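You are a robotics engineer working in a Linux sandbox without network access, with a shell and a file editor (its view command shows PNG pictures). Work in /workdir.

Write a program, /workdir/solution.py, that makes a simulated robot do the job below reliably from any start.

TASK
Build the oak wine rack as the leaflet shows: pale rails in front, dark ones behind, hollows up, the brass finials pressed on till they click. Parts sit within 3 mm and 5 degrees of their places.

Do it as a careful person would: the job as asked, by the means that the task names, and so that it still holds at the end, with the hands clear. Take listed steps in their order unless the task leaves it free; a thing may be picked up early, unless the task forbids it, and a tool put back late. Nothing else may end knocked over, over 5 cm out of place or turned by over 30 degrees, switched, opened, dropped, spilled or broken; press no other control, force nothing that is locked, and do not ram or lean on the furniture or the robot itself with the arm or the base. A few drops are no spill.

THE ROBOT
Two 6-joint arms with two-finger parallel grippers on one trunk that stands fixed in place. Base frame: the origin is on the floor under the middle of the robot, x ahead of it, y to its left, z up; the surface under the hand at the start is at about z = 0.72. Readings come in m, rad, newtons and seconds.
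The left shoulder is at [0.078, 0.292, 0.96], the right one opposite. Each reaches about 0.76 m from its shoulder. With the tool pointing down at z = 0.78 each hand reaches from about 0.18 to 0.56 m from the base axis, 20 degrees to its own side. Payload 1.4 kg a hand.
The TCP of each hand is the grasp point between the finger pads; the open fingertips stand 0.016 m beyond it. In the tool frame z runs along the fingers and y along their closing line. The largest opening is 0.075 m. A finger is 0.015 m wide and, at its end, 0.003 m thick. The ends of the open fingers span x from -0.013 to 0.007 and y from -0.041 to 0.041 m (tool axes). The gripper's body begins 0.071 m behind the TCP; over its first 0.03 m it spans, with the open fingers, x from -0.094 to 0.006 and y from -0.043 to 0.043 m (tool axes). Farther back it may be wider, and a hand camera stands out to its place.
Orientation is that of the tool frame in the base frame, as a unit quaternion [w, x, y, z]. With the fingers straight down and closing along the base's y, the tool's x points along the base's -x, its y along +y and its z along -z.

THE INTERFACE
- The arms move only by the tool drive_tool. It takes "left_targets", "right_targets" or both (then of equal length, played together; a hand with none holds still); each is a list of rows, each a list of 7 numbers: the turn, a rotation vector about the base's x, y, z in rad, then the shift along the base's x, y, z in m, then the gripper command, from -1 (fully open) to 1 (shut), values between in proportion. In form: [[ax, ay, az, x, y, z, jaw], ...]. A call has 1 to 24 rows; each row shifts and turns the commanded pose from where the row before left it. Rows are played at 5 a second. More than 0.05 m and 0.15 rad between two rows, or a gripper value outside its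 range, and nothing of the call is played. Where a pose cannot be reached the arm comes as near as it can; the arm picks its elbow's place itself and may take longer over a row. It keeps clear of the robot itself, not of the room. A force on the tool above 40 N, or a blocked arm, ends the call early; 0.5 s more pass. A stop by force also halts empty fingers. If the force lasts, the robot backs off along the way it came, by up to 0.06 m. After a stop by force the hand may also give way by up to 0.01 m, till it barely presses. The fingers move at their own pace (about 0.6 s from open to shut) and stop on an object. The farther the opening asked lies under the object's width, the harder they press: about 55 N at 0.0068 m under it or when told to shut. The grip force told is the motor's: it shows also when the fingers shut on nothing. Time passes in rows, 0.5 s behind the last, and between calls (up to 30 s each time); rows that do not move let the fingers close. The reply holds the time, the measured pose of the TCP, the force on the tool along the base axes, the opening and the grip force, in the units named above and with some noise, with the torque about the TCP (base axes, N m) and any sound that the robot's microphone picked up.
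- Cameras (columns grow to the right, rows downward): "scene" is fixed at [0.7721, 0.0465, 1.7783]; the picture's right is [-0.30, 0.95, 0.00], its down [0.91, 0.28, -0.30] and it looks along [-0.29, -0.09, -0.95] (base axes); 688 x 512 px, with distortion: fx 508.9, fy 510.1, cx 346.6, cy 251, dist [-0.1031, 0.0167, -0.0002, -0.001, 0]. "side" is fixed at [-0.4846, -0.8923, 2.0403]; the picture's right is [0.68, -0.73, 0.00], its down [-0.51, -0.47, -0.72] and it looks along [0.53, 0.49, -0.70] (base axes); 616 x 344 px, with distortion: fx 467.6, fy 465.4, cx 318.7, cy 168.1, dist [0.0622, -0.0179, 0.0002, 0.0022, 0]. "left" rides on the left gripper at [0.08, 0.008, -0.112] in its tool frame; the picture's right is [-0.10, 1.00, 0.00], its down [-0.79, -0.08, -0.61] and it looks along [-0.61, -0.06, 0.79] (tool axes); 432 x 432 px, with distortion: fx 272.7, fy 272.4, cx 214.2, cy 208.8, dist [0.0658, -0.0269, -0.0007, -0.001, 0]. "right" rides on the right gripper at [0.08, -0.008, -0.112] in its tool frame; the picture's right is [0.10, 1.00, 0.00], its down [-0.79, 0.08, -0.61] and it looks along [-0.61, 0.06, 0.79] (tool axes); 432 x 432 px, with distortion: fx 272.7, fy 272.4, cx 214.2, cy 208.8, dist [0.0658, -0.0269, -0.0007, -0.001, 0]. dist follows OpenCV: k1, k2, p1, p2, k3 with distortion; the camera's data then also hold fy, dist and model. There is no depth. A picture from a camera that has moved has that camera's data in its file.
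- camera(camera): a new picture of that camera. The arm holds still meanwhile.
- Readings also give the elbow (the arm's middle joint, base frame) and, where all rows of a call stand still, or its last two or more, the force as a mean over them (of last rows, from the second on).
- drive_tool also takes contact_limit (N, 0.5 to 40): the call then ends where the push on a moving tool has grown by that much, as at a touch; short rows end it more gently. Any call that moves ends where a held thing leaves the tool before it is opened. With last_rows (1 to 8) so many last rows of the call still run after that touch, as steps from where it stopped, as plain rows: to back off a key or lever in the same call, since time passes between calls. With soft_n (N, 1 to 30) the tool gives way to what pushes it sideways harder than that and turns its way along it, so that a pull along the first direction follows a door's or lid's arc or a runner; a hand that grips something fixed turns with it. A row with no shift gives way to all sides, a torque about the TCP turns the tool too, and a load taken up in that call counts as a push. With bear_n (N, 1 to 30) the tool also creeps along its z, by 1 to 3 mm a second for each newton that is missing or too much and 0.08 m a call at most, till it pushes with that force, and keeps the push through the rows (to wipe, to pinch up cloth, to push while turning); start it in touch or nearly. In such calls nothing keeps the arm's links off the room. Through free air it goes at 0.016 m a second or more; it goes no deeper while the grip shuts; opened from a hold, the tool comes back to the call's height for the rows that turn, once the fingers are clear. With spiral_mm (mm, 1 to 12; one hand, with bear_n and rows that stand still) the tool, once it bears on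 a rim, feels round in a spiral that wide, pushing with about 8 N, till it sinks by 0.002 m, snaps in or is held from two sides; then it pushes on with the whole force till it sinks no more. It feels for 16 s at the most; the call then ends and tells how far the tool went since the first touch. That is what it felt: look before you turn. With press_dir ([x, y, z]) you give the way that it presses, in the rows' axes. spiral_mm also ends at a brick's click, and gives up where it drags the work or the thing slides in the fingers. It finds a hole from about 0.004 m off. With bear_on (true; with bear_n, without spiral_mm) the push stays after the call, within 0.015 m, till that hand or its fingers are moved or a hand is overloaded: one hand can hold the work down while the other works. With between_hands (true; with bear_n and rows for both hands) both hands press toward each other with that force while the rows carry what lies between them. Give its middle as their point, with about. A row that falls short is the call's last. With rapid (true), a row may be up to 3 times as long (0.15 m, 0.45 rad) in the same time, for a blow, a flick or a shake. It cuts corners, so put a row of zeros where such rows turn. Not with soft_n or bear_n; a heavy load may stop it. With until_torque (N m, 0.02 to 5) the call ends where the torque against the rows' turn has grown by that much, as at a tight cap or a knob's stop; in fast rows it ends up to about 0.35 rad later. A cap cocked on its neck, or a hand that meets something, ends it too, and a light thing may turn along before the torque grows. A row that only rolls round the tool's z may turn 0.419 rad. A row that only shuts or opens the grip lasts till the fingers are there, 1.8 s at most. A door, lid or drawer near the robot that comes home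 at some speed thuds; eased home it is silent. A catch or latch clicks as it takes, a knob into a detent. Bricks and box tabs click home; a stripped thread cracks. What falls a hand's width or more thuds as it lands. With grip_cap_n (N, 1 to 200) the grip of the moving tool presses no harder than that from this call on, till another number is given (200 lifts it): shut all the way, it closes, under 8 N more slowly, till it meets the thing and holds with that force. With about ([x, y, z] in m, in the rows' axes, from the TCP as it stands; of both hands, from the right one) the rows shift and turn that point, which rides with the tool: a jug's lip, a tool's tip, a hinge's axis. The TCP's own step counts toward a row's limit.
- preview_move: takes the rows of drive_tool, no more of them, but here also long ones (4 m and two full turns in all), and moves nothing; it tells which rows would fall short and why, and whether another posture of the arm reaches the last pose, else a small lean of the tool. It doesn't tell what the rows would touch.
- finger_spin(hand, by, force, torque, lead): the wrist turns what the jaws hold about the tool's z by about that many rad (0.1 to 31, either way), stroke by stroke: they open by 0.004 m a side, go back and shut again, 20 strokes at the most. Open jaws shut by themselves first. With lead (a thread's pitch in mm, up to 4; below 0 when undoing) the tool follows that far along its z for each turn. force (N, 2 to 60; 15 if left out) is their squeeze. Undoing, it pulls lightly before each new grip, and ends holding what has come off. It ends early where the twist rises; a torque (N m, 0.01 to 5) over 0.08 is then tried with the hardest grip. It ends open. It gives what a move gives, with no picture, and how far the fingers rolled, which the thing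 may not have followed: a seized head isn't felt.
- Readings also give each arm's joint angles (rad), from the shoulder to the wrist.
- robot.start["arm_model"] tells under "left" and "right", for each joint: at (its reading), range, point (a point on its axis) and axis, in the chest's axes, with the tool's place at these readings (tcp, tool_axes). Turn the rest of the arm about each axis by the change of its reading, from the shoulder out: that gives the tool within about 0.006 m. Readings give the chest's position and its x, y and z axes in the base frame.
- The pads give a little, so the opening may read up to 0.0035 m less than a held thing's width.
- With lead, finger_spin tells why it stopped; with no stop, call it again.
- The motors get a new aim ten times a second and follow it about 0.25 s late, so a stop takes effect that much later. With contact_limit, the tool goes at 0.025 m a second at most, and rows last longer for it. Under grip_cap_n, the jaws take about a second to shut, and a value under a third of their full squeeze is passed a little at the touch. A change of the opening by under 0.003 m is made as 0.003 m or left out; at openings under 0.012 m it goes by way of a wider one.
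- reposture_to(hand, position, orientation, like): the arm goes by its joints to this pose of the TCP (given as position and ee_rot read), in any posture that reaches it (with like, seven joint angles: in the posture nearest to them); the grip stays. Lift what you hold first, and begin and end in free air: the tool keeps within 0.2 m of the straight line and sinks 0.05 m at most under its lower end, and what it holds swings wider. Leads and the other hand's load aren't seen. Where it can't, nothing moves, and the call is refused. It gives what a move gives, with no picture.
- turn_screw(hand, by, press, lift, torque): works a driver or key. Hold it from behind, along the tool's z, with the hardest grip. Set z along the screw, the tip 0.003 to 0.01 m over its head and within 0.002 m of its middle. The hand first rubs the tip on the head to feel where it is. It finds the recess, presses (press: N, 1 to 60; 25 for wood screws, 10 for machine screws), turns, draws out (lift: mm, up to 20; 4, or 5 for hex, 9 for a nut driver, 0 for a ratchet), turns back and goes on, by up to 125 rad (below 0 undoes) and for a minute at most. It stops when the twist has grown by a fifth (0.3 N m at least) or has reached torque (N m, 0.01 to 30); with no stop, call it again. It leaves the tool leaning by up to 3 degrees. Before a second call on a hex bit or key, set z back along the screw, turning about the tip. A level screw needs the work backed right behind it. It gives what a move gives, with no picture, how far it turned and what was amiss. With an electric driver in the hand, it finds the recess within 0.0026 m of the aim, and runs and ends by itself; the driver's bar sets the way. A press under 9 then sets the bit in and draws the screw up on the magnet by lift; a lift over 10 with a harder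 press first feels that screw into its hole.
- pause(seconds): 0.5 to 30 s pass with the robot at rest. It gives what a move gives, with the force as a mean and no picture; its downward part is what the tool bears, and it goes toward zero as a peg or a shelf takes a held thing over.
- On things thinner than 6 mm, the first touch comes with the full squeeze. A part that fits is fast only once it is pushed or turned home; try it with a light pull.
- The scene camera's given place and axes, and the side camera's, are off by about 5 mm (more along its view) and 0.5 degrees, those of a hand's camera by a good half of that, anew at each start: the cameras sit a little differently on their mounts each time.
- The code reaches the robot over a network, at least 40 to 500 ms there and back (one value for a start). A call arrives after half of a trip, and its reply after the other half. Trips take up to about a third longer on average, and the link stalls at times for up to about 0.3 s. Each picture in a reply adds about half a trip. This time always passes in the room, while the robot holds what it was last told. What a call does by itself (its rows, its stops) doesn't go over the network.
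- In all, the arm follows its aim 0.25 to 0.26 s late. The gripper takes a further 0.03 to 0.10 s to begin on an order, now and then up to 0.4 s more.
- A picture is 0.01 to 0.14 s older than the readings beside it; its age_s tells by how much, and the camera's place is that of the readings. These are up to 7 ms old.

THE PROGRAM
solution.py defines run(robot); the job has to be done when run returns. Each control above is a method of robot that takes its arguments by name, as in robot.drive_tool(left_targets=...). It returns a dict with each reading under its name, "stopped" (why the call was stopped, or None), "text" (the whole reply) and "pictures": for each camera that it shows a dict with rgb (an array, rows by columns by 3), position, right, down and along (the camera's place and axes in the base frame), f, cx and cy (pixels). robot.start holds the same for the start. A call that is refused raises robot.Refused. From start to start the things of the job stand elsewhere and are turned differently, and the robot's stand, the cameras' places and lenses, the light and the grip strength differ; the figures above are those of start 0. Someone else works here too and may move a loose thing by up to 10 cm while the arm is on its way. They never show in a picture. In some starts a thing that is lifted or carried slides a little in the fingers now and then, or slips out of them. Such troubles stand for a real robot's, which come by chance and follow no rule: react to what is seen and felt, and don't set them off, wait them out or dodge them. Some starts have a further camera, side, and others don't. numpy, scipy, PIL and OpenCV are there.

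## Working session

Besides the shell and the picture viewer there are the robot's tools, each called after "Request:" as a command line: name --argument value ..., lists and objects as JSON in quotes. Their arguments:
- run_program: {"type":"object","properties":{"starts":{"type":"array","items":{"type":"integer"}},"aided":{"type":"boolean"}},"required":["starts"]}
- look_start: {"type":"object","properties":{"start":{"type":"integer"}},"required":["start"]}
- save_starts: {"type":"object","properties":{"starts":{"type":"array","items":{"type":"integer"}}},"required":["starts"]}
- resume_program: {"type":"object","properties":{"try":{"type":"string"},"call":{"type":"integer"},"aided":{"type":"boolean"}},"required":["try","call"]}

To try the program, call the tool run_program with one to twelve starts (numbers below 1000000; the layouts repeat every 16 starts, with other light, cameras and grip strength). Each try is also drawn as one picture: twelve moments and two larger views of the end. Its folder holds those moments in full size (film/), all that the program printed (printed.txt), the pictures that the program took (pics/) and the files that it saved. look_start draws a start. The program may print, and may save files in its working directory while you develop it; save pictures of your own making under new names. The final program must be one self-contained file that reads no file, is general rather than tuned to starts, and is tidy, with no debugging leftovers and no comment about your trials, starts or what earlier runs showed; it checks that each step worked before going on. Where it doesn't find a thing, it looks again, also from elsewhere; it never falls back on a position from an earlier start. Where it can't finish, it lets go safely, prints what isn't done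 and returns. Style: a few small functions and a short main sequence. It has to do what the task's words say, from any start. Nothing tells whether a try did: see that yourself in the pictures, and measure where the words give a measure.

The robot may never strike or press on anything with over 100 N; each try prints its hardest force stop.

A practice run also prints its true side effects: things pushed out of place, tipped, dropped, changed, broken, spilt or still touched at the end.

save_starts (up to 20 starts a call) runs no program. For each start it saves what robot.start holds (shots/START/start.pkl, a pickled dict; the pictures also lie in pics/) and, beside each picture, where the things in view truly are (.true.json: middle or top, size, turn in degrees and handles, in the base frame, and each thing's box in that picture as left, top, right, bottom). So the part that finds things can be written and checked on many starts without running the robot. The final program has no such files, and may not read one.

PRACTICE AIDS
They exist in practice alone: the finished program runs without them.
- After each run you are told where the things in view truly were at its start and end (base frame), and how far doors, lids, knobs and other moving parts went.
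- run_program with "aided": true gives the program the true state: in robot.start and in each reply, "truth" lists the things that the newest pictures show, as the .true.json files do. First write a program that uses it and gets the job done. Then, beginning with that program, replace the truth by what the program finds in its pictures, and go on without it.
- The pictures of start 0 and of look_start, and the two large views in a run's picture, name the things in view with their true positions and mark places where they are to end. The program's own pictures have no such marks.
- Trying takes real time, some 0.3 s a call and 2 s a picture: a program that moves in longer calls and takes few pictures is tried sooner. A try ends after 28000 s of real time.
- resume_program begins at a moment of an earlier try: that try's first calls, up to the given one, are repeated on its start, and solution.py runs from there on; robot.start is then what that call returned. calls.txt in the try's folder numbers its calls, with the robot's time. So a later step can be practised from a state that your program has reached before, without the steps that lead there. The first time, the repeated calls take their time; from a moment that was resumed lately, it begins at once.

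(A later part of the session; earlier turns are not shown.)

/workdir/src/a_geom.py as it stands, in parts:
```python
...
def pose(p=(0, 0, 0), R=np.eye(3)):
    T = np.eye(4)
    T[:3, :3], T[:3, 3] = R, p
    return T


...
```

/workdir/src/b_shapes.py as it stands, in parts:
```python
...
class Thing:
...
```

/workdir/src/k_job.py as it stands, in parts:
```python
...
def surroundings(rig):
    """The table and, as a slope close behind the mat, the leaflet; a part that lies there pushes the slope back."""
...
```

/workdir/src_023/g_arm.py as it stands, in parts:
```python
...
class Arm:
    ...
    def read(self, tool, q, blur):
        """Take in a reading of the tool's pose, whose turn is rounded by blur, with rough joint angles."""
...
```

```bash
cd /workdir && cat src/k_job.py; cat dry.py; cat dev.py
```

```text
# ---------------------------------------------------------------- the job

UNSEEN = Shape([box((-260, 200), (-450, 450), (-60, 120), "table")])


def on_base(rig, part):
    """Points on a part's surface in the base's frame."""
    return apply(inv(rig.base.pose) @ part.pose, part.shape.skin)


def surroundings(rig):
    """The table and, as a slope close behind the mat, the leaflet; a part that lies there pushes the slope back."""
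    points = max([on_base(rig, part) / MM for part in rig.loose()] + [np.zeros((1, 3))], key=lambda p: p[:, 0].max())
    ys, feet = [-900, *(points[:, 1].mean() + [-200, 200]), 900], [135, max(135, points[:, 0].max() + 20), 135]
    slopes = [[(x, y, z) for x, z in ((foot, -18), (foot + 365, -18), (foot + 365, 600)) for y in ys[k:k + 2]]
              for k, foot in enumerate(feet)]
    solids = [box((-260, 600), (-900, 900), (-60, -18), "table")] + [convex(np.array(s) * MM, "table") for s in slopes]
    return Thing("surroundings", Shape(solids), rig.base.pose)


def take_stock(rig, name):
    """Take a picture, forget the loose parts that it contradicts, and look in it for all that are lost."""
    view = rig.view(name)
    edges = rig.study([view])
    if name == "scene":
        rig.records.clear()
    if (support(edges) or 0) < 0.55:
        return False
    for part in rig.loose():
        if part not in rig.unchecked and support(edges, part, 40) is not None and support(edges, part) < 0.3:
            rig.lose(part)
    rig.records.append(Record(view, rig.base))
    for kind in COUNTS:
        find_parts(rig, view, kind)
    rig.fixtures[-1] = surroundings(rig)
    return True


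def survey(rig, spot, arm=None):
    """Look with a hand's camera at a place on the mat, keeping above all that may stand there."""
    points = apply(rig.base.pose, np.add(spot, [(0.04, 0, 0), (-0.04, 0, 0), (0, 0.04, 0), (0, -0.04, 0)]))
    arm = arm or rig.arms[int(points[:, 1].mean() < 0)]
    park(rig, rig.other(arm))
    return bool(watch(rig, arm, points, [Thing("unseen", UNSEEN, rig.base.pose)])) and take_stock(rig, arm.side)


def get_bearings(rig):
    """Find the kit, and learn how the arms' readings differ from the truth."""
    rig.fixtures.append(Thing("unseen", UNSEEN, pose(WORKPLACE)))
    for arm in rig.arms:
        rig.find_fingers(arm, rig.robot.start["pictures"][arm.side])
        rig.anchor(arm)
    for arm in sorted(rig.arms, key=lambda arm: -arm.sign * arm.pose[1, 3]):
        park(rig, arm)
    if not any(find_base(rig, rig.view(name)) for name in ("scene", "left", "right", "scene")):
        raise Trouble("the base board is not in sight")
    rig.fixtures[-1] = surroundings(rig)
    take_stock(rig, "scene")
    for arm in rig.arms:
        spots = [(x, y * arm.sign, 0) for x, y in ((-0.05, 0.05), (-0.15, 0.27), (0, 0.27))]
        looks = [take_stock(rig, arm.side)] + [survey(rig, spot, arm) for spot in spots]
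        if sum(looks) < 2:
            raise Trouble(f"the {arm.side} camera does not agree with the others")
    if rig.lost:
        search(rig)


def check_parts(rig):
    """Look from near by at the parts that have been seen only from afar."""
    for _ in range(8):
        if rig.unchecked:
            spot = on_base(rig, rig.unchecked[0]).mean(0)
            survey(rig, spot)
            rig.unchecked = [part for part in rig.unchecked if np.linalg.norm(on_base(rig, part).mean(0) - spot) > 0.02]


def search(rig):
    """Look for lost parts from above, and then from near by, beginning where they were last."""
    for arm in rig.arms:
        park(rig, arm)
    take_stock(rig, "scene")
    spots = [np.array([x, y, 0]) for x in (-0.17, -0.03, 0.11) for y in (-0.4, -0.24, -0.08, 0.08, 0.24, 0.4)]
    while spots and not any(arm.held for arm in rig.arms):
        check_parts(rig)
        if not rig.lost:
            break
        last = on_base(rig, rig.lost[-1]).mean(0)
        spots.sort(key=lambda spot: np.linalg.norm(spot - last))
        survey(rig, spots.pop(0))


def seat_holds(rig, seat, arm, grips):
    shorts = (0, 0.01, 0.02, 0.03) if seat.depth > 0.04 else (0,)
    return holds(arm, seat.kind, grips, seated_pose(rig, seat), seat.depth + 0.02, rig.obstacles(), shorts)


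def through_cost(hold, offers):
    """What it costs to go on to the seat without changing this hold."""
    return min((offer.cost for offer in offers if (offer.arm, offer.grip) == (hold.arm, hold.grip)), default=9)


def picks_at(rig, part, place, grips):
    things, grips = rig.obstacles(but=[part]), [grip for grip in grips if grip.pickable]
    return [hold for arm in rig.arms for hold in holds(arm, part.kind, grips, place, 0.04, things)]


def passable(rig, picks, offers):
    """The picks from which the part can be passed to an offered hold, with what that costs, the easiest first."""
    distinct = {(hold.arm, hold.grip): (cost, part, hold) for cost, part, hold in reversed(picks)}
    for cost, part, hold in sorted(distinct.values(), key=first)[:30]:
        if meeting := find_meeting(rig, hold.arm, hold.grip, part.kind, offers, rig.obstacles(but=[part])):
            yield cost + meeting.cost, part, hold


def room_between(part, other, rise=0.0):
    return clearance([Thing(other.kind, other.shape, other.pose)], apply(raised(part.pose, rise), part.shape.skin), 0, 0.1)


def possible_picks(rig, parts):
    """Holds on those of the parts that no other lies on; tighter ones only where there are no easier."""
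    parts = [part for part in parts if all(room_between(part, other, 0.01) > -0.004 for other in rig.loose() if other is not part)]
    tiers = ([(part, hold) for part in parts for hold in picks_at(rig, part, part.pose, grips_of(part.kind, spare))]
             for spare in SPARES)
    return next(filter(None, tiers), [])


def has_strayed(rig, part):
    """Whether a part lies on the base board or off the mat."""
    points = on_base(rig, part)
    return (np.abs(points[:, :2]) < [0.1, 0.125]).all(1).any() or off_mat(points).max() > 0.01


def choose_pick(rig, seat, offers):
    """The part and the hold that lead most easily to a hold at the seat; else a part that is in the way, or None."""
    goal, parts = peg_tips(rig, seat).mean(0), rig.loose(seat.kind)
    picks = possible_picks(rig, [part for part in parts if has_strayed(rig, part)]) or possible_picks(rig, parts)
    if not picks:
        near = [other for other in rig.loose() if any(room_between(part, other) < 0.03 for part in parts)]
        return min(possible_picks(rig, near), key=lambda p: p[1].cost + 100 * min(room_between(part, p[0]) for part in parts), default=None)
    picks = sorted(((hold.cost + 5 * np.linalg.norm((part.pose[:3, 3] - goal)[:2]), part, hold) for part, hold in picks), key=first)
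    plans = [(cost + hold.grip.cost + through_cost(hold, offers), part, hold) for cost, part, hold in picks]
    if min(map(first, plans)) > picks[0][0] + 1.6:
        plans += itertools.islice(passable(rig, picks, offers), 6)
    return min(plans, key=first)[1:]


def present_grip(arm):
    return Grip(inv(arm.held.local), arm.grip.width, 0, arm.grip.pickable)


def deliver(rig, seat, arm, offers):
    """Bring the held part to its seat, by way of the other hand where that is easier; else lay it down more handily."""
    for passes in range(3):
        grip, other = present_grip(arm), rig.other(arm)
        own = seat_holds(rig, seat, arm, [grip])
        park(rig, other)
        easy = own and own[0].cost < 1.5
        meeting = None if easy else find_meeting(rig, arm, grip, seat.kind, offers, rig.obstacles())
        if own and not (meeting and meeting.cost < own[0].cost and not passes):
            return place(rig, seat, own[0])
        if not meeting and not passes:
            from_above = [way for way in grips_of(seat.kind) if way.pickable and way.tool[2, 2] < -0.5]
            detours = [Hold(other, way, None, 0) for way in from_above]
            meeting = find_meeting(rig, arm, grip, seat.kind, rig.random.permutation(detours), rig.obstacles())
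        if not meeting:
            break
        hand_over(rig, arm, meeting)
        arm = other
    put_down(rig, arm, offers)


def free_places(rig, part):
    """Poses in which a part could rest on the mat clear of all else, in random order."""
    things = rig.obstacles()
    grid = np.arange(-0.19, 0.11, 0.02), np.arange(-0.34, 0.35, 0.02), range(0, 360, 45), RESTS[part.kind]
    for x, y, yaw, tilt in rig.random.permutation(list(itertools.product(*grid))):
        T = pose([x, y, 0], turn(Z * yaw * DEG)) @ at_rest(part.shape, tilt)
        on_mat = (np.abs(apply(T, part.shape.bounds)[:, :2] + [0.045, 0]) < [0.16, 0.335]).all()
        if on_mat and clearance(things, apply(rig.base.pose @ raised(T, 0.02), part.shape.skin)) > 0.019:
            yield rig.base.pose @ T


def put_down(rig, arm, offers=()):
    """Lay the held part on the mat, if possible so that it can be picked up for one of the offered holds."""
    part, things = arm.held, rig.obstacles()
    wanted, options = list(dict.fromkeys(offer.grip for offer in offers)), []
    places = ((T, hold) for T in free_places(rig, part)
              for hold in holds(arm, part.kind, [present_grip(arm)], T, 0.04, things, (0, 0.005, 0.015, 0.03)))
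    for T, hold in itertools.islice(places, 30):
        onward = [again.cost + through_cost(again, offers) for again in picks_at(rig, part, T, wanted)]
        options.append((hold.cost - T[2, 2] + min(onward, default=9), T, hold))
    if not options:
        raise Trouble(f"there is no room to put the {part.kind} down")
    _, T, hold = min(options, key=first)
    rig.travel(arm, arm.joints_for(raised(T, 0.04) @ hold.tool))
    rig.look([arm.side], [part])
    rig.slide(arm, raised(T, hold.short - 0.001) @ hold.twin @ inv(part.local), 0.04, free=False)
    let_go(rig, arm, T @ hold.twin, hold.short)
    part.loosen(RESTING)


def fetch(rig, seat, offers):
    """Pick up a part for the seat, or one that keeps the hands from it."""
    take_stock(rig, "scene")
    check_parts(rig)
    choice = choose_pick(rig, seat, offers)
    if not choice:
        search(rig)
        choice = choose_pick(rig, seat, offers)
    if not choice:
        raise Impasse(f"no {seat.kind} can be picked up")
    part, hold = choice
    park(rig, rig.other(hold.arm))
    pick(rig, part, hold)


def work_on(rig, seat):
    """Take a seat as far towards done as all goes well."""
    if not seat.part:
        offers = sorted((hold for arm in rig.arms for hold in seat_holds(rig, seat, arm, grips_of(seat.kind))),
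                        key=lambda hold: hold.cost + hold.grip.cost)
        if not any(arm.held for arm in rig.arms):
            fetch(rig, seat, offers)
        arm = next(arm for arm in rig.arms if arm.held)
        if arm.held.kind == seat.kind:
            deliver(rig, seat, arm, offers)
        else:
            put_down(rig, arm)
    if seat.part:
        drive_home(rig, seat)


def seen_again(rig, part):
    """Look at a fitted part from other places; returns whether it is there."""
    for arm in rig.arms * 2:
        park(rig, rig.other(arm))
        if seen(rig, watch(rig, arm, apply(part.pose, part.shape.bounds), []) + ["scene"], part):
            return True
        arm.shunned.append(arm.q)
    return False


def get_clear(rig, arm, rise):
    """Lift a held part off what it touches, or open an empty hand and draw it back."""
    arm.shunned.append(arm.q)
    if arm.held and arm.opening < max(arm.grip.width - 0.008, 0.004):
        rig.lose(arm.held)
        arm.held = None
    if arm.room(arm.q, arm.opening, rig.obstacles(None if arm.held else arm), arm.held) < 0.01:
        if not arm.held and arm.opening > 0.008:
            rig.drive(arm, [arm.aim], max(arm.opening, 0.044))
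        rig.slide(arm, raised(arm.pose, rise) if arm.held else backed(arm.pose, 0.04), free=False)


def recover(rig, seat, doubtful):
    """Get the hands clear and find out how things lie now."""
    for arm in sorted(rig.arms, key=lambda arm: bool(arm.held)):
        with contextlib.suppress(Trouble):
            get_clear(rig, arm, seat.depth + 0.01)
        rig.anchor(arm)
    if doubtful in rig.parts and not doubtful.carrier and not (doubtful is seat.part and seen_again(rig, doubtful)):
        rig.lose(doubtful)
        seat.part = None
    search(rig)


def fill(rig, seat):
    """Work on a seat, getting over troubles on the way; returns whether it is done."""
    rig.snapped = False
    for arm in rig.arms:
        arm.shunned.clear()
    for _ in range(10):
        try:
            work_on(rig, seat)
        except Trouble as trouble:
            print(f"{seat.kind}, tier {seat.tier + 1}: {trouble}")
            with contextlib.suppress(Trouble):
                recover(rig, seat, trouble.part)
        if seat.done:
            break
    return seat.done


def leave(rig):
    """Lay down what is still held, and take the hands away."""
    for arm in sorted(rig.arms, key=lambda arm: bool(arm.held)):
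        with contextlib.suppress(Trouble):
            if arm.held:
                put_down(rig, arm)
        with contextlib.suppress(Trouble):
            park(rig, arm)


def run(robot):
    rig = Rig(robot)
    try:
        get_bearings(rig)
        for seat in rig.seats:
            if not fill(rig, seat) and seat.kind != "finial":
                break
    except (Trouble, Impasse) as trouble:
        print(trouble)
    leave(rig)
    undone = [f"{seat.kind} (tier {seat.tier + 1})" for seat in rig.seats if not seat.done]
    print("Not done: " + ", ".join(undone) if undone else "The rack is built.")
# dry run of the planner with a perfect fake robot
import os;os.environ['OMP_NUM_THREADS']='1'
import lib
from lib import *
class Fake: pass
PATHS=[]
def desc(h):
    T=h.grip.tool;return '%s p%s z%s y%s c%.2f s%d'%(h.arm.side[0],(T[:3,3]*1e3).round().astype(int),T[:3,2].round(1),T[:3,1].round(1),h.cost,h.short*1e3)
def fdrive(self,arm,aims,opening=None,rest=2,rapid=False):
    if opening is not None: arm.opening=max(opening,arm.grip.width if arm.held else 0)
Rig.drive=fdrive
def ffollow(self,arm,path,speed,opening=None):
    if arm.held and speed>0.09: rows=paced([arm.q,*path],speed);PATHS.append((arm.held.kind,inv(self.base.pose)@arm.links(rows)[6]@arm.held.local,[(p.kind,inv(self.base.pose)@p.pose) for p in self.parts if p is not arm.held]));INFO.append('T%d/%.0f'%(len(rows),self.hazard(arm.held.shape,arm.links(rows)[6]@arm.held.local).sum()))
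    arm.q=arm.aim=np.array(path[-1]);fdrive(self,arm,None,opening);INFO.append(len(path)) if speed>0.1 and len(path)>1 else 0
Rig.follow=ffollow
Rig.look=lambda *a,**k:None
lib.seen=lambda *a:True
lib.push_down=lambda rig,*a:setattr(rig,'snapped',True)
lib.take_stock=lambda *a:True
_pp=lib.pressing_pose
def fpp(rig,point):
    arm,tool=_pp(rig,point);q=arm.joints_for(tool);g=jacobian(arm.links(q)[:,0],point)[2]/STIFFNESS;INFO.append('press %s give %s z%s'%(arm.side[0],(g*1e3).round().astype(int),tool[:3,2].round(1))+(' WEAK' if np.abs(g).sum()>0.024 else ''));return arm,tool
lib.pressing_pose=fpp
def fgrasp(rig,part,hold):
    part.reset(inv(hold.grip.tool),spread(0,0),hold.arm);hold.arm.held,hold.arm.grip=part,hold.grip;hold.arm.opening=hold.grip.width
    INFO.append('G '+desc(hold))
lib.grasp=fgrasp
lib.engage=lambda rig,arm,seat,twin,cams:(rig.slide(arm,raised(seated_pose(rig,seat),seat.depth+0.006)@twin@inv(arm.held.local)),INFO.append('cams%d'%len(cams)))
Rig.settle_at=lambda *a:0
_place=lib.place
def fplace(rig,seat,hold): INFO.append('P c%.2f s%d J3 %.2f'%(hold.cost,hold.short*1e3,hold.arm.joints_for(seated_pose(rig,seat)@hold.tool)[2]));return _place(rig,seat,hold)
lib.place=fplace
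_pd=lib.put_down
def fpd(rig,arm,*a): INFO.append('PUTDOWN');_pd(rig,arm,*a)
lib.put_down=fpd
def make(s,lying=None):
    r=Fake();r.start=pickle.load(open(f'shots/{s}/start.pkl','rb'));rig=Rig(r);O=origin(s)
    rig.base.reset(pose(O),spread(0,0))
    for k,T in nominal(O):
        p=next(p for p in rig.lost if p.kind==k);rig.lost.remove(p);rig.parts.append(p)
        if k=='finial' and lying is not None and lying: T=pose(T[:3,3]-Z*0.004,turn(Z*lying.pop())@turn(X*np.pi/2))
        p.reset(T,spread(0,0))
    rig.fixtures.append(Thing('s',SURROUNDINGS,pose(O)));return rig,O
if __name__=='__main__':
  for s in map(int,sys.argv[2:]):
    rig,O=make(s,list(np.random.default_rng(s).uniform(0,6.28,4)) if 'l' in sys.argv[1] else None);print('==',s,O);INFO=[]
    for a in rig.arms: park(rig,a)
    for i,seat in enumerate(rig.seats):
        INFO=[];t0=time.time();rig.snapped=False
        try:
            if 'f' in sys.argv[1] and seat.kind!='finial' or 'd' in sys.argv[1] and seat.kind!='dark rail': raise KeyError
            for _ in range(3):
                if not seat.part: work_on(rig,seat)
        except Trouble as t: INFO.append('TROUBLE '+str(t))
        except KeyError: INFO=None
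        if not seat.part:
            held=[a.held for a in rig.arms if a.held];p=held[0] if held else rig.loose(seat.kind)[0];p.reset(seated_pose(rig,seat),spread(0,0));seat.part=p
            for a in rig.arms: a.held=None;a.q=a.aim=PARKED*[a.sign,1,1,1,a.sign,a.sign]
        if INFO is not None and ('v' in sys.argv[1] or 'TROUBLE' in str(INFO) or 'cams1' in INFO or str(INFO).count('G ')>1 or 'WEAK' in str(INFO) or 'J3 -0.9' in str(INFO) or 'J3 -1' in str(INFO)): print(i,seat.kind,seat.pegs,*INFO,'%.0fs'%(time.time()-t0),flush=True)
    pickle.dump(PATHS,open(f'v/paths{s}.pkl','wb'));PATHS.clear()
import sys;sys.path.insert(0,'/workdir')
import lib
from lib import *
import os,re
LOG=None
def log(*a,**k):
    global LOG
    if LOG is None: LOG=open('log.txt','w')
    print(*a,file=LOG,flush=True,**k)
NPIC=[0]
def dump(E,tag=''):
    NPIC[0]+=1;os.makedirs('o',exist_ok=True)
    cv2.imwrite('o/%03d_%s.jpg'%(NPIC[0],tag),tile([draw(e,1.5 if e.view.rgb.shape[1]<500 else 1.27) for e in E],len(E)),[cv2.IMWRITE_JPEG_QUALITY,88])
def tool_at(p,pitch=0,yaw=0): return pose(p,turn(Z*yaw*DEG)@turn(-Y*pitch*DEG)@DOWN)

class Spy:
    def __init__(s,r): s.n=0;s.r=r;s.start=r.start;s.Refused=r.Refused;s.truth=r.start.get('truth')
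    def __getattr__(s,n):
        def f(**k):
            try: o=getattr(s.r,n)(**k);s.n+=1
            except s.Refused as e: log('   REFUSED',n,e);raise
            if o.get('truth'): s.truth=o['truth']
            for kk in o:
                if 'out of reach' in kk: log('   SHORT',kk,o[kk],'call',s.n)
            if o.get('stopped'): log('   STOP',n,o['stopped'],'call',s.n)
            if o.get('heard'): log('   HEARD',n,o['heard'],'call',s.n,'F',o.get('left_contact_force'),o.get('right_contact_force'))
            for l in o.get('text','').split('\n'):
                if n!='camera' and not re.match(r'(clock|left|right|chest|truth|stop|heard)',l) and l.strip(): log('   TEXT',l[:300])
            return o
        return f
START=[int((re.findall(r'start(\d+)',os.getcwd()) or [0])[0])]
def true_off(rig,part):
    t=getattr(rig.robot,'truth',None)
    if not t or part.kind=='finial': return ''
    c=apply(inv(rig.base.pose)@part.pose,part.shape.bounds.mean(0))+origin(START[0]);x=min(t,key=lambda x:np.linalg.norm(x['centre']-c));d=(c-x['centre'])*1e3
    return 'est-true %s tilt %s'%(d,x.get('tilt')) if np.linalg.norm(d)<30 else ''
_study=Rig.study
def study(self,views,watched=()):
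    names=[next((a.side for a in self.arms if a.camera is v.camera),'scene') for v in views]
    before=[w.pose for w in watched];ab=[a.pose for a in self.arms];t0=time.time()
    if SNAP[0]: snap(self,'s/%03d.pkl'%(NPIC[0]+1),views=views,watched=watched,truth=getattr(self.robot,'truth',None))
    E=_study(self,views,watched);dump(E,'_'.join(names))
    log(' look#%d'%NPIC[0],names,[None if support([e]) is None else float(round(support([e]),2)) for e in E],*['%s d%s'%(a.side[0],gap(a.pose,b)*1e3) for a,b in zip(self.arms,ab) if a.side in names],
        *['| %s %s d%s %s'%(w.kind,None if support(E,w) is None else round(support(E,w),2),gap(w.pose,b)*1e3,true_off(self,w)) for w,b in zip(watched,before)])
    return E
SNAP=[True]
Rig.study=study
_step=Rig.step
STEPS=[]
def step(self,arm,change,**k):
    q,l=arm.q.copy(),arm.aim-arm.q;_step(self,arm,change,**k);log('   step want',change*1e3,'got',(arm.q-q)*1e3,'lead',(arm.aim-arm.q)*1e3,'F',self.reply[arm.side+'_contact_force'])
Rig.step=step
_settle=Rig.settle
def settle(self,arm,errors,tol):
    e=errors()[0];r=_settle(self,arm,errors,tol);log('  settle',e*1e3,'->',errors()[0]*1e3);return r
Rig.settle=settle
_slide=Rig.slide
def slide(self,arm,goal,*a,**k):
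    d=gap(goal,arm.pose);_slide(self,arm,goal,*a,**k);log('  slide',d[:3]*1e3,'left',gap(goal,arm.pose)*1e3,'F',self.reply[arm.side+'_contact_force'],'w %.1f'%(arm.opening*1e3))
Rig.slide=slide
_travel=Rig.travel
def travel(self,arm,goal,*a,**k):
    t0=time.process_time();_travel(self,arm,goal,*a,**k);log('  travel',arm.side,'left',(goal-arm.q)*1e3,'cpu %.1f'%(time.process_time()-t0),'clock',self.reply['clock'])
Rig.travel=travel
def desc(h):
    T=h.grip.tool;return '%s p%s z%s y%s c%.2f s%d'%(h.arm.side[0],(T[:3,3]*1e3).round().astype(int),T[:3,2].round(1),T[:3,1].round(1),h.cost,h.short*1e3)

def snap(rig,path,**extra):
    os.makedirs(os.path.dirname(path) or '.',exist_ok=True)
    keep,rig.records=rig.records,[]
    names={id(v):k for k,v in {**SHAPES,'BASE':BASE,'STAND':STAND,'robot':rig.robot,'reply':rig.reply}.items()}
    for v in extra.get('views',()): names[id(v.features)]='features'
    class P(pickle.Pickler):
        def persistent_id(s,o): return names.get(id(o))
    with open(path,'wb') as f: P(f).dump(dict(rig=rig,call=getattr(rig.robot,'n',0),**extra))
    rig.records=keep
def unsnap(path,robot=None):
    class U(pickle.Unpickler):
        def persistent_load(s,k): return {**SHAPES,'BASE':BASE,'STAND':STAND,'robot':robot,'reply':robot and robot.start,'features':None}[k]
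    d=U(open(path,'rb')).load()
    d['rig'].unchecked=list(d['rig'].unchecked);d['rig'].records=[]
    for v in d.get('views',()): v.features=v.rgb.astype(np.float32)@TO_FEATURES.T
    return d

_drive=Rig.drive
DRIVES=[]
def drive(self,arm,aims,*a,**k):
    q,aim=arm.q.copy(),arm.aim.copy()
    try: _drive(self,arm,aims,*a,**k)
    finally:
        with open('drives.pkl','ab') as f: pickle.dump(dict(side=arm.side,q0=q,aim0=aim,aims=np.array(aims),q=arm.q.copy(),aim=arm.aim.copy(),who=sys._getframe(2).f_code.co_name+'/'+sys._getframe(3).f_code.co_name+'/'+sys._getframe(4).f_code.co_name,held=arm.held and arm.held.kind,F=self.reply[arm.side+'_contact_force'],T=self.reply[arm.side+'_ft_torque'],n=self.robot.n),f)
Rig.drive=drive

def wrap(name,before=None,after=None):
    f=getattr(lib,name)
    def g(*a,**k):
        if before: before(*a,**k)
        r=f(*a,**k)
        if after: after(r,*a,**k)
        return r
    setattr(lib,name,g);globals()[name]=g
def rel(rig,T): return '%s tilt%.0f yaw%.0f'%((apply(inv(rig.base.pose),T[:3,3])*1e3).round().astype(int),np.arccos(np.clip(T[2,2],-1,1))/DEG,np.arctan2(T[1,0],T[0,0])/DEG)
_ex=lib.examine
FOUND=[]
def ex(rig,kind,T):
    r=_ex(rig,kind,T);FOUND.extend((f,i) for i,f in enumerate(r));return r
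lib.examine=ex
_fp=lib.find_parts
def fp(rig,views,kind):
    old=[p for p in rig.parts if p not in rig.unchecked];FOUND.clear();t0=time.process_time();QUIET[0]=1;_fp(rig,views,kind);QUIET[0]=0
    F=sorted(FOUND,key=lambda x:-x[0].score)
    def ag(p):
        f,i=min(F,key=lambda x:np.linalg.norm(gap(x[0].pose,p.guess)));return '%.2f%s'%(f.agreement,'L'*i) if np.linalg.norm(gap(f.pose,p.guess))<1e-6 else '-'
    new=[p for p in rig.parts if p.kind==kind and p not in old and F and ag(p)!='-']
    if new: log('  found',kind,*[ag(p)+'?'*(p in rig.unchecked)+' '+rel(rig,p.pose) for p in new],*(['(L %.2f %s)'%(f.agreement,rel(rig,f.pose)) for f,i in F if i][:1] if len(new)==1 and 'L' not in ag(new[0]) else []),sep=' | ')
    elif F and F[0][0].agreement>0.3 and any(p.kind==kind for p in rig.lost): log('  none',kind,*['%.2f%s %s'%(f.agreement,'L'*i,rel(rig,f.pose)) for f,i in F[:2]],sep=' | ')
lib.find_parts=fp
QUIET=[0]
_lose=Rig.lose
def lose(self,part): QUIET[0] or log('  LOSE',part.kind,rel(self,part.pose));_lose(self,part)
Rig.lose=lose
def at_seat(rig,seat):
    i=rig.seats.index(seat);log('== seat',i,seat.kind,seat.pegs,'call',rig.robot.n,'clock',rig.reply['clock'],time.strftime('%H:%M:%S'));snap(rig,'call%d.pkl'%rig.robot.n)
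wrap('work_on',at_seat)
wrap('pick',lambda rig,part,hold:log('- pick',rel(rig,part.pose),desc(hold)))
wrap('place',lambda rig,seat,hold:(log('- place',desc(hold),'call',rig.robot.n),snap(rig,'call%d.pkl'%rig.robot.n)))
wrap('hand_over',lambda rig,giver,m:(log('- hand_over',desc(m.take),rel(rig,giver.links(m.q)[6,0]@giver.held.local),'call',rig.robot.n),snap(rig,'call%d.pkl'%rig.robot.n)))
wrap('put_down',lambda rig,arm,*a:log('- put_down'))
wrap('recover',lambda rig,seat,t:(log('- RECOVER',sys.exc_info()[1],'call',rig.robot.n),snap(rig,'call%d.pkl'%rig.robot.n)))
wrap('survey',lambda rig,spot,arm=None:log('- survey',arm and arm.side,np.round(spot,2)))
wrap('press',lambda rig,part,*a:log('- press',part.kind,a,'call',rig.robot.n),lambda r,rig,*a:log('  pressed',rig.snapped))
wrap('drive_home',lambda rig,seat:log('  heights',(seat.depth-sunk(rig,seat.part,seat))*1e3,'astray %.1f'%(astray(rig,seat.part,seat)*1e3)))
wrap('leave',lambda rig:(log('- leave call',rig.robot.n,'clock',rig.reply['clock'],time.strftime('%H:%M:%S')),snap(rig,'call%d.pkl'%rig.robot.n)))
def guarded(robot):
    try: lib.run(Spy(robot))
    except (Exception,SystemExit):
        import traceback;log(traceback.format_exc());print('CRASH')
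LIMIT=[7]
def _count(rig,seat,t):
    LIMIT[0]-=1
    if LIMIT[0]<0: raise SystemExit
wrap('recover',None,lambda r,*a:_count(*a))

DROP=dict(p=0,first=0,rng=np.random.default_rng(START[0]+1000),row=None,seat=0)
_follow=Rig.follow
def follow(self,arm,path,speed,opening=None):
    DROP['row']=None;seat=next((i for i,s in enumerate(self.seats) if not s.done),0)
    if arm.held and speed>0.09 and seat>=DROP['first'] and DROP['rng'].uniform()<DROP['p']*(0.3 if DROP['seat']==seat+1 else 1):
        rows=paced([arm.q,*path],speed);DROP.update(row=int(DROP['rng'].uniform(0,0.85)*len(rows)),width=arm.grip.width,seat=seat+1)
        log('- DROP',arm.held.kind,'row',DROP['row'],'of',len(rows),rel(self,arm.links(rows[DROP['row']])[6,0]@arm.held.local))
    try: _follow(self,arm,path,speed,opening)
    finally: DROP['row']=None
Rig.follow=follow
def dropping(s,**k):
    f=s.__getattr__('drive_tool');key=next(x for x in k if x.endswith('targets'));r=DROP['row']
    if r is None: return f(**k)
    if r>=len(k[key]): DROP['row']-=len(k[key]);return f(**k)
    rows=[list(x) for x in k[key][:r+3]]
    for x in rows[r:]: x[6]=1-(DROP['width']+0.02)/0.0375
    f(**{key:rows});f(**{key:[[0]*6+[rows[-1][6]]]*3});o=dict(f(**{key:[[0]*6+[1.0]]*4}));o['stopped']='let fall';DROP['row']=None
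    return o
Spy.drive_tool=dropping
def odd(rig):
    O=origin(START[0]);N=np.array([T[:3,3]+(Z*0.021 if k=='post' else 0) for k,T in nominal(O)]+[apply(s.part.pose,s.part.shape.bounds.mean(0))-rig.base.pose[:3,3]+O for s in rig.seats if s.part])
    for t in getattr(rig.robot,'truth',None) or ():
        if np.linalg.norm(N-t['centre'],axis=1).min()>0.008: log('  ODD',t['name'],((t['centre']-O)*1e3).round(),{k:v for k,v in t.items() if k in('tilt','turn','yaw')})
wrap('search',None,lambda r,rig:(odd(rig),log('  lost',[p.kind for p in rig.lost])))
NONE=[2]
def _none(rig,seat,t):
    NONE[0]-='can be picked' in str(sys.exc_info()[1])
    if NONE[0]<=0: raise SystemExit
wrap('recover',_none)
```

```bash
cd /workdir && python3 - <<'E'
import re
s=open('dry.py').read()
s=s.replace("rig.fixtures.append(Thing('s',SURROUNDINGS,pose(O)));return rig,O","rig.fixtures.append(lib.surroundings(rig));return rig,O")
open('dry.py','w').write(s)
s=open('dev.py').read()
i=s.index('NONE=[2]')
s=s[:i]
open('dev.py','w').write(s)
E
cat lib.py; cat exp_drop.py; cat full_dev.py; cat build.py; cat t43.py; cat eps.py; (time python3 dry.py v 0) 2>&1 | tail -40
```

```text
< truncated: earlier output is in /tmp/bash_jobs.1000/053713dc2002/stdout >
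ape[1] for i in ims);o=np.zeros(((len(ims)+cols-1)//cols*h,cols*w,3),np.uint8)
    for k,i in enumerate(ims): o[k//cols*h:k//cols*h+i.shape[0],k%cols*w:k%cols*w+i.shape[1]]=i
    return o
def nominal(O):
    L=[]
    for s,k in[(1,'pale rail'),(-1,'dark rail')]:
        L+=[(k,pose(O+np.array([-20,s*y,12])*MM)) for y in(180,236,292)]
        L+=[('post',pose(O+np.array([x,s*352,34])*MM)) for x in(80,18,-44,-106)]
        L+=[('tie',pose(O+np.array([-163,s*110,13])*MM,turn(Z*np.pi/2)))]
        L+=[('finial',pose(O+np.array([-183,s*y,15])*MM)) for y in(245,300)]
    return L
def origin(s):
    import json
    t=json.load(open(f'/workdir/shots/{s%16}/pics/000_scene.true.json'))['things']
    p=[x['centre'] for x in t if x['name']=='pale neck rail']
    return np.array([p[0][0]+0.02,min(q[1] for q in p)-0.18,0.738])
import sys;sys.path.insert(0,'/workdir')
from dev import *
LIMIT[0]=25;DROP.update(p=0.45,first=[0,2,6,12][START[0]//16%4])
def run(robot): guarded(robot)
import sys;sys.path.insert(0,'/workdir')
from dev import *
def run(robot): guarded(robot)
import glob
parts=[open(f).read().strip('\n') for f in sorted(glob.glob('/workdir/src/*.py'))]
open('/workdir/solution.py','w').write('\n\n\n'.join(parts)+'\n')
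"""replay recorded stock-taking looks: run:from-to"""
import dev
from dev import *
V='-v' in sys.argv
dev.log=lambda *a,**k: V and print(*a,**k)
dev.dump=lambda *a:None
SNAP[0]=False
def replay(r,ns,start):
    dev.START[0]=start;rig=None;t0=time.process_time()
    for n in ns:
        s=unsnap(f'runs/{r}/s/{n:03d}.pkl');v=s['views'][0];old=s['rig']
        if s['watched']: break
        name=next((a.side for a in old.arms if a.camera is v.camera),'scene')
        if rig is None:
            rig=old;rig.robot=type('R',(),dict(truth=s['truth'],n=0))();rig.unchecked=[p for p in rig.unchecked if p in rig.parts]
            N=np.array([T[:3,3] for k,T in nominal(np.zeros(3))])
            for p in rig.loose():
                if np.linalg.norm(N-apply(inv(rig.base.pose),p.pose[:3,3]),axis=1).min()>0.004: _l=dev.QUIET[0];rig.lose(p)
        else:
            for a,b in zip(rig.arms,old.arms):
                a.read(a.foot@link_poses(b.q)[6,0],b.q,0.0002);a.opening=b.opening
            v.camera=next((a.camera for a in rig.arms if a.side==name),rig.overhead);v.pose=v.camera.pose
        rig.view=lambda name:v
        lib.take_stock(rig,name)
        if not rig.lost and not rig.unchecked: break
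    O=origin(start);out=[]
    for p in rig.loose():
        if p.kind!='finial' and s['truth']:
            c=apply(inv(rig.base.pose)@p.pose,p.shape.bounds.mean(0))+O;x=min(s['truth'],key=lambda x:np.linalg.norm(x['centre']-c));d=(c-x['centre'])*1e3
            tilt=np.arccos(np.clip(p.pose[2,2],-1,1))/DEG
            if np.linalg.norm(d)>2.5 or x.get('tilt'): out.append('%s err %s tilt %.0f true %s'%(p.kind,d.round(1),tilt,x.get('tilt')))
        elif p.kind=='finial' and (p.pose[2,2]<0.99 or abs(apply(inv(rig.base.pose),p.pose[:3,3])[0]+0.183)>0.003): out.append('finial '+rel(rig,p.pose))
    print(r,ns[0],'->',n,'%.0fs'%(time.process_time()-t0),'lost',[p.kind for p in rig.lost],'unchecked',[p.kind for p in rig.unchecked],*out,sep=' | ',flush=True)
    return rig
if __name__=='__main__':
  for a in sys.argv[1:]:
    if ':' in a:
        r,ns=a.split(':');lo,hi=map(int,ns.split('-'));replay(r,list(range(lo,hi+1)),int(r.split('start')[1]))
"""search episodes of runs"""
import sys,re
for d in sys.argv[1:]:
    L=open(d+'/log.txt').read().split('\n');on=False
    for l in L:
        if l.startswith('- RECOVER'): on=True;ns=[];why=l[10:60];odd=[];lose=[]
        elif on and l.startswith(' look#'): ns.append(int(re.findall(r'#(\d+)',l)[0]))
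        elif on and 'ODD' in l: odd.append(re.sub(r"[{}':]|\s+(?=\s)",'',l[6:]))
        elif on and 'LOSE' in l: lose.append(l.split('[')[0][7:])
        elif on and l.startswith('  lost'):
            on=False
            if ns and lose: print('%s:%d-%d'%(d[5:],ns[0],ns[-1]),'#',lose,l[7:],odd[-2:])
Still running in the background as job /tmp/bash_jobs.1000/053713dc2002 (pid 7480).
```

```bash
cd /workdir && cat /tmp/bash_jobs.1000/053713dc2002/stdout | head -20; ps aux | grep -v grep | grep python; uptime
```

```text
import glob,pickle,time,sys
for _f in sorted(glob.glob('/workdir/src/*.py')): exec(compile(open(_f).read(),_f,'exec'))
np.set_printoptions(precision=2,suppress=True,linewidth=200)
def draw(E,sc=2):
    v=E.view;im=v.rgb[...,::-1].copy();m=(v.free==0);b=m^(cv2.erode(m.astype(np.uint8),np.ones((3,3)))>0);im[b]=(0,255,0)
    im=cv2.resize(im,None,fx=sc,fy=sc,interpolation=cv2.INTER_CUBIC);px=v.project(E.points());r=E.misfit()
    for p,w,e in zip(px,E.weight,r): cv2.circle(im,tuple((((p+0.5)*sc-0.5)*16).astype(int).tolist()),12,(255,0,255) if w==0 else (255,255,0) if abs(e)<1.2 else (0,0,255),-1,cv2.LINE_AA,4)
    return im
def tile(ims,cols):
    h=max(i.shape[0] for i in ims);w=max(i.shape[1] for i in ims);o=np.zeros(((len(ims)+cols-1)//cols*h,cols*w,3),np.uint8)
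    for k,i in enumerate(ims): o[k//cols*h:k//cols*h+i.shape[0],k%cols*w:k%cols*w+i.shape[1]]=i
    return o
def nominal(O):
    L=[]
    for s,k in[(1,'pale rail'),(-1,'dark rail')]:
        L+=[(k,pose(O+np.array([-20,s*y,12])*MM)) for y in(180,236,292)]
        L+=[('post',pose(O+np.array([x,s*352,34])*MM)) for x in(80,18,-44,-106)]
        L+=[('tie',pose(O+np.array([-163,s*110,13])*MM,turn(Z*np.pi/2)))]
        L+=[('finial',pose(O+np.array([-183,s*y,15])*MM)) for y in(245,300)]
    return L
 13:36:34 up  8:35,  0 users,  load average: 1.23, 1.06, 0.98
```

```bash
cd /workdir && kill -INT 7491; sleep 2; tail -45 /tmp/bash_jobs.1000/053713dc2002/stdout | cut -c1-260
```

```text
        elif on and 'ODD' in l: odd.append(re.sub(r"[{}':]|\s+(?=\s)",'',l[6:]))
        elif on and 'LOSE' in l: lose.append(l.split('[')[0][7:])
        elif on and l.startswith('  lost'):
            on=False
            if ns and lose: print('%s:%d-%d'%(d[5:],ns[0],ns[-1]),'#',lose,l[7:],odd[-2:])
  File "/workdir/dry.py", line 53, in <module>
    if not seat.part: work_on(rig,seat)
                      ~~~~~~~^^^^^^^^^^
  File "/workdir/src/k_job.py", line 223, in work_on
    fetch(rig, seat, offers)
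    ~~~~~^^^^^^^^^^^^^^^^^^^
  File "/workdir/src/k_job.py", line 206, in fetch
    choice = choose_pick(rig, seat, offers)
  File "/workdir/src/k_job.py", line 143, in choose_pick
    plans += itertools.islice(passable(rig, picks, offers), 6)
  File "/workdir/src/k_job.py", line 111, in passable
    if meeting := find_meeting(rig, hold.arm, hold.grip, part.kind, offers, rig.obstacles(but=[part])):
                  ~~~~~~~~~~~~^^^^^^^^^^^^^^^^^^^^^^^^^^^^^^^^^^^^^^^^^^^^^^^^^^^^^^^^^^^^^^^^^^^^^^^^
  File "/workdir/src/i_plan.py", line 155, in find_meeting
    for take in itertools.islice((take for take in takes if hands_apart(Grip(take.tool, take.grip.width), grip)), 14):
                ~~~~~~~~~~~~~~~~^^^^^^^^^^^^^^^^^^^^^^^^^^^^^^^^^^^^^^^^^^^^^^^^^^^^^^^^^^^^^^^^^^^^^^^^^^^^^^^^^^^^^
  File "/workdir/src/i_plan.py", line 155, in <genexpr>
    for take in itertools.islice((take for take in takes if hands_apart(Grip(take.tool, take.grip.width), grip)), 14):
                                                            ~~~~~~~~~~~^^^^^^^^^^^^^^^^^^^^^^^^^^^^^^^^^^^^^^^^
  File "/workdir/src/i_plan.py", line 142, in hands_apart
    return hand_room(grip, grip.opening, jaws) > 0.012
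           ~~~~~~~~~^^^^^^^^^^^^^^^^^^^^^^^^^^
  File "/workdir/src/i_plan.py", line 55, in hand_room
    return clearance([thing], carry(tools, hand[:, :3]), np.tile(hand[:, 3], len(backs)))
  File "/workdir/src/b_shapes.py", line 223, in clearance
    least = min(least, shape.solids[k].room(local.T, radii[near] + thing.berth, least))
                       ~~~~~~~~~~~~~~~~~~~~^^^^^^^^^^^^^^^^^^^^^^^^^^^^^^^^^^^^^^^^^^^
  File "/workdir/src/b_shapes.py", line 74, in room
    rooms = self.distance(points) - radii
            ~~~~~~~~~~~~~^^^^^^^^
  File "/workdir/src/b_shapes.py", line 69, in distance
    return np.minimum(outside.max(0), 0) + np.linalg.norm(np.maximum(outside, 0), axis=0)
                                           ~~~~~~~~~~~~~~^^^^^^^^^^^^^^^^^^^^^^^^^^^^^^^^
    return sqrt(add.reduce(s, axis=axis, keepdims=keepdims))
KeyboardInterrupt

real	10m18.158s
user	10m15.438s
sys	0m0.809s
```

```bash
cd /workdir && timeout -s INT 100 python3 dry.py v 0 2>&1 | cut -c1-220 | head -40; diff src_023/i_plan.py src/i_plan.py
```

```text
== 0 [ 0.47 -0.09  0.74]
0 dark rail [0, 1] G r p[90  0  9] z[ 0.  0. -1.] y[-0. -1. -0.] c0.34 s0 T47/71 2 G l p[90  0  9] z[-0.7  0.  -0.7] y[-0. -1. -0.] c1.00 s0 P c0.55 s0 J3 -0.67 T21/30 cams2 17s
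1 pale rail [2, 3] 3 G l p[90  0  9] z[-0.8  0.  -0.6] y[-0. -1. -0.] c0.35 s0 P c0.62 s20 J3 0.46 T39/64 cams2 14s
Traceback (most recent call last):
  File "/workdir/dry.py", line 53, in <module>
    if not seat.part: work_on(rig,seat)
                      ~~~~~~~^^^^^^^^^^
  File "/workdir/src/k_job.py", line 226, in work_on
    deliver(rig, seat, arm, offers)
    ~~~~~~~^^^^^^^^^^^^^^^^^^^^^^^^
  File "/workdir/src/k_job.py", line 169, in deliver
    put_down(rig, arm, offers)
    ~~~~~~~~^^^^^^^^^^^^^^^^^^
  File "/workdir/dry.py", line 34, in fpd
    def fpd(rig,arm,*a): INFO.append('PUTDOWN');_pd(rig,arm,*a)
                                                ~~~^^^^^^^^^^^^
  File "/workdir/src/k_job.py", line 190, in put_down
    onward = [again.cost + through_cost(again, offers) for again in picks_at(rig, part, T, wanted)]
                                                                    ~~~~~~~~^^^^^^^^^^^^^^^^^^^^^^
  File "/workdir/src/k_job.py", line 104, in picks_at
    return [hold for arm in rig.arms for hold in holds(arm, part.kind, grips, place, 0.04, things)]
                                                 ~~~~~^^^^^^^^^^^^^^^^^^^^^^^^^^^^^^^^^^^^^^^^^^^^
  File "/workdir/src/i_plan.py", line 115, in holds
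    cost += tightness(arm.room(rows, grip.opening, things), grip)
                      ~~~~~~~~^^^^^^^^^^^^^^^^^^^^^^^^^^^^
  File "/workdir/src/g_arm.py", line 119, in room
    least = clearance(some, arm_centres(links), (ARM_BALLS[:, 4] * MM + spare).ravel(), least)
  File "/workdir/src/b_shapes.py", line 222, in clearance
    for k in np.flatnonzero(overlap):
             ~~~~~~~~~~~~~~^^^^^^^^^
KeyboardInterrupt
2a3,4
> SPARES = (0.02, 0.014, 0.008)
> 
10a13
>     spare: float = SPARES[0]
14c17
<         return self.width + (0.02 if self.pickable else 0.012)
---
>         return self.width + (self.spare if self.pickable else 0.012)
28c31,32
< def all_grips(kind):
---
> def all_grips(kind, awkward):
>     """The usual grips and, for parts that lie awkwardly, some shallower ones."""
30c34
<         return [grip for z, back in ((8, 0), (22, 0), (15, 10))
---
>         return [grip for z, back in ((8, 0), (22, 0), (15, 10)) + ((27, 11), (0, 11), (-14, 11), (-26, 11)) * awkward
37c41,42
<         return [grip for x in (0, 25, 60) for grip in grips_about(Y, -Z, (x, 0, 0), 24, 8, cost=x / 100)]
---
>         return [grip for x in (0, 25, 60) for grip in grips_about(Y, -Z, (x, 0, 0), 24, 8, cost=x / 100)
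>                 + (grips_about(Y, -Z, (x, 0, 0), 24, 14) + grips_about(Z, Y, (x, 0, 0), 8, 9)) * awkward]
39,41c44,46
<     for x in (0, 90):
<         grips += grips_about(Y, -Z, (x, 0, 0), 24, 9, cost=x / 200)
<         grips += grips_about(Z, Y, (x, 0, 0), 24, 6, cost=x / 200 + 0.1)
---
>     for x in (0, 90) + (-90, 113, -113) * awkward:
>         grips += grips_about(Y, -Z, (x, 0, 0), 24, 9 + 4 * awkward, cost=abs(x) / 200)
>         grips += grips_about(Z, Y, (x, 0, 0), 24, 6 + 7 * awkward, cost=abs(x) / 200 + 0.1)
54,57c59,62
< def grips_of(kind):
<     """The grips in which the hand itself stays clear of the part."""
<     part = Thing(kind, SHAPES[kind])
<     return [grip for grip in all_grips(kind) if hand_room(grip, grip.opening, part) > 0.0055]
---
> def grips_of(kind, spare=SPARES[0]):
>     """The grips in which the hand itself stays clear of the part, opened so much wider than that."""
>     part, grips = Thing(kind, SHAPES[kind]), all_grips(kind, spare < SPARES[0])
>     return [replace(grip, spare=spare) for grip in grips if hand_room(grip, grip.opening, part) > 0.0055]
90,91c95,97
< def tightness(room):
<     return np.inf if room < 0.0025 else (max(0.012 - room, 0) / 0.012) ** 2
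---
> def tightness(room, grip):
>     least = np.interp(grip.spare, SPARES[::-1], (-0.002, 0.001, 0.0025))
>     return np.inf if room < least else (max(0.012 - room, 0) / 0.012) ** 2
109c115
<                 cost += tightness(arm.room(rows, grip.opening, things))
---
>                 cost += tightness(arm.room(rows, grip.opening, things), grip)
```

```bash
cd /workdir && grep -n "SURROUNDINGS\|LEAFLET" -A2 src_023/*.py | head -30; diff src_023/k_job.py src/k_job.py | grep '^<' | head -120; diff src_023/b_shapes.py src/b_shapes.py
```

```text
src_023/k_job.py:3:LEAFLET = convex(np.array([(x, y, z) for x, z in ((135, -18), (500, -18), (500, 600)) for y in (-900, 900)]) * MM, "table")
src_023/k_job.py:4:SURROUNDINGS = Shape([box((-260, 600), (-900, 900), (-60, -18), "table"), LEAFLET])
src_023/k_job.py-5-UNSEEN = Shape([box((-260, 200), (-450, 450), (-60, 120), "table")])
src_023/k_job.py-6-
--
src_023/k_job.py:45:    rig.fixtures[-1] = Thing("surroundings", SURROUNDINGS, rig.base.pose)
src_023/k_job.py-46-    take_stock(rig, "scene")
src_023/k_job.py-47-    for arm in rig.arms:
< LEAFLET = convex(np.array([(x, y, z) for x, z in ((135, -18), (500, -18), (500, 600)) for y in (-900, 900)]) * MM, "table")
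< SURROUNDINGS = Shape([box((-260, 600), (-900, 900), (-60, -18), "table"), LEAFLET])
<         if support(edges, part, 40) is not None and support(edges, part) < 0.3:
<     for part in rig.loose():
<         points = apply(part.pose, spine(part.shape, 0.01))
<         near = np.linalg.norm(points.mean(0) - view.pose[:3, 3]) < 0.38
<         if part in rig.unchecked and near and view.shows(view.project(points)).mean() > 0.7:
<             check_part(rig, view, part)
<     rig.fixtures[-1] = Thing("surroundings", SURROUNDINGS, rig.base.pose)
<     while spots and rig.lost and not any(arm.held for arm in rig.arms):
<         last = apply(inv(rig.base.pose), rig.lost[-1].pose[:3, 3])
<     """The part and the hold on it that lead most easily to one of the holds at the seat."""
<     goal, picks = peg_tips(rig, seat).mean(0), []
<     for part in rig.loose(seat.kind):
<         far = np.linalg.norm((part.pose[:3, 3] - goal)[:2])
<         picks += [(hold.cost + 5 * far, part, hold) for hold in picks_at(rig, part, part.pose, grips_of(part.kind))]
<         raise Trouble(f"no {seat.kind} can be picked up")
<     picks.sort(key=first)
<     """Pick up a part for the seat, once it has been seen from near by."""
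<     part, hold = choose_pick(rig, seat, offers)
<     if part in rig.unchecked:
<         survey(rig, apply(inv(rig.base.pose), part.pose[:3, 3]), hold.arm)
<         part, hold = choose_pick(rig, seat, offers)
<         deliver(rig, seat, next(arm for arm in rig.arms if arm.held), offers)
<     if arm.held and arm.opening < arm.grip.width - 0.008:
<     except Trouble as trouble:
71a72,78
>     def room(self, points, radii, enough):
>         """The least room between the solid and balls round the points, if that is less than enough."""
>         rooms = self.distance(points) - radii
>         for cut in self.cuts if rooms.min() < enough else ():
>             rooms = np.maximum(rooms, -cut.distance(points) - radii)
>         return rooms.min()
> 
216c223
<                 least = min(least, (shape.solids[k].distance(local.T) - radii[near]).min() - thing.berth)
---
>                 least = min(least, shape.solids[k].room(local.T, radii[near] + thing.berth, least))
```

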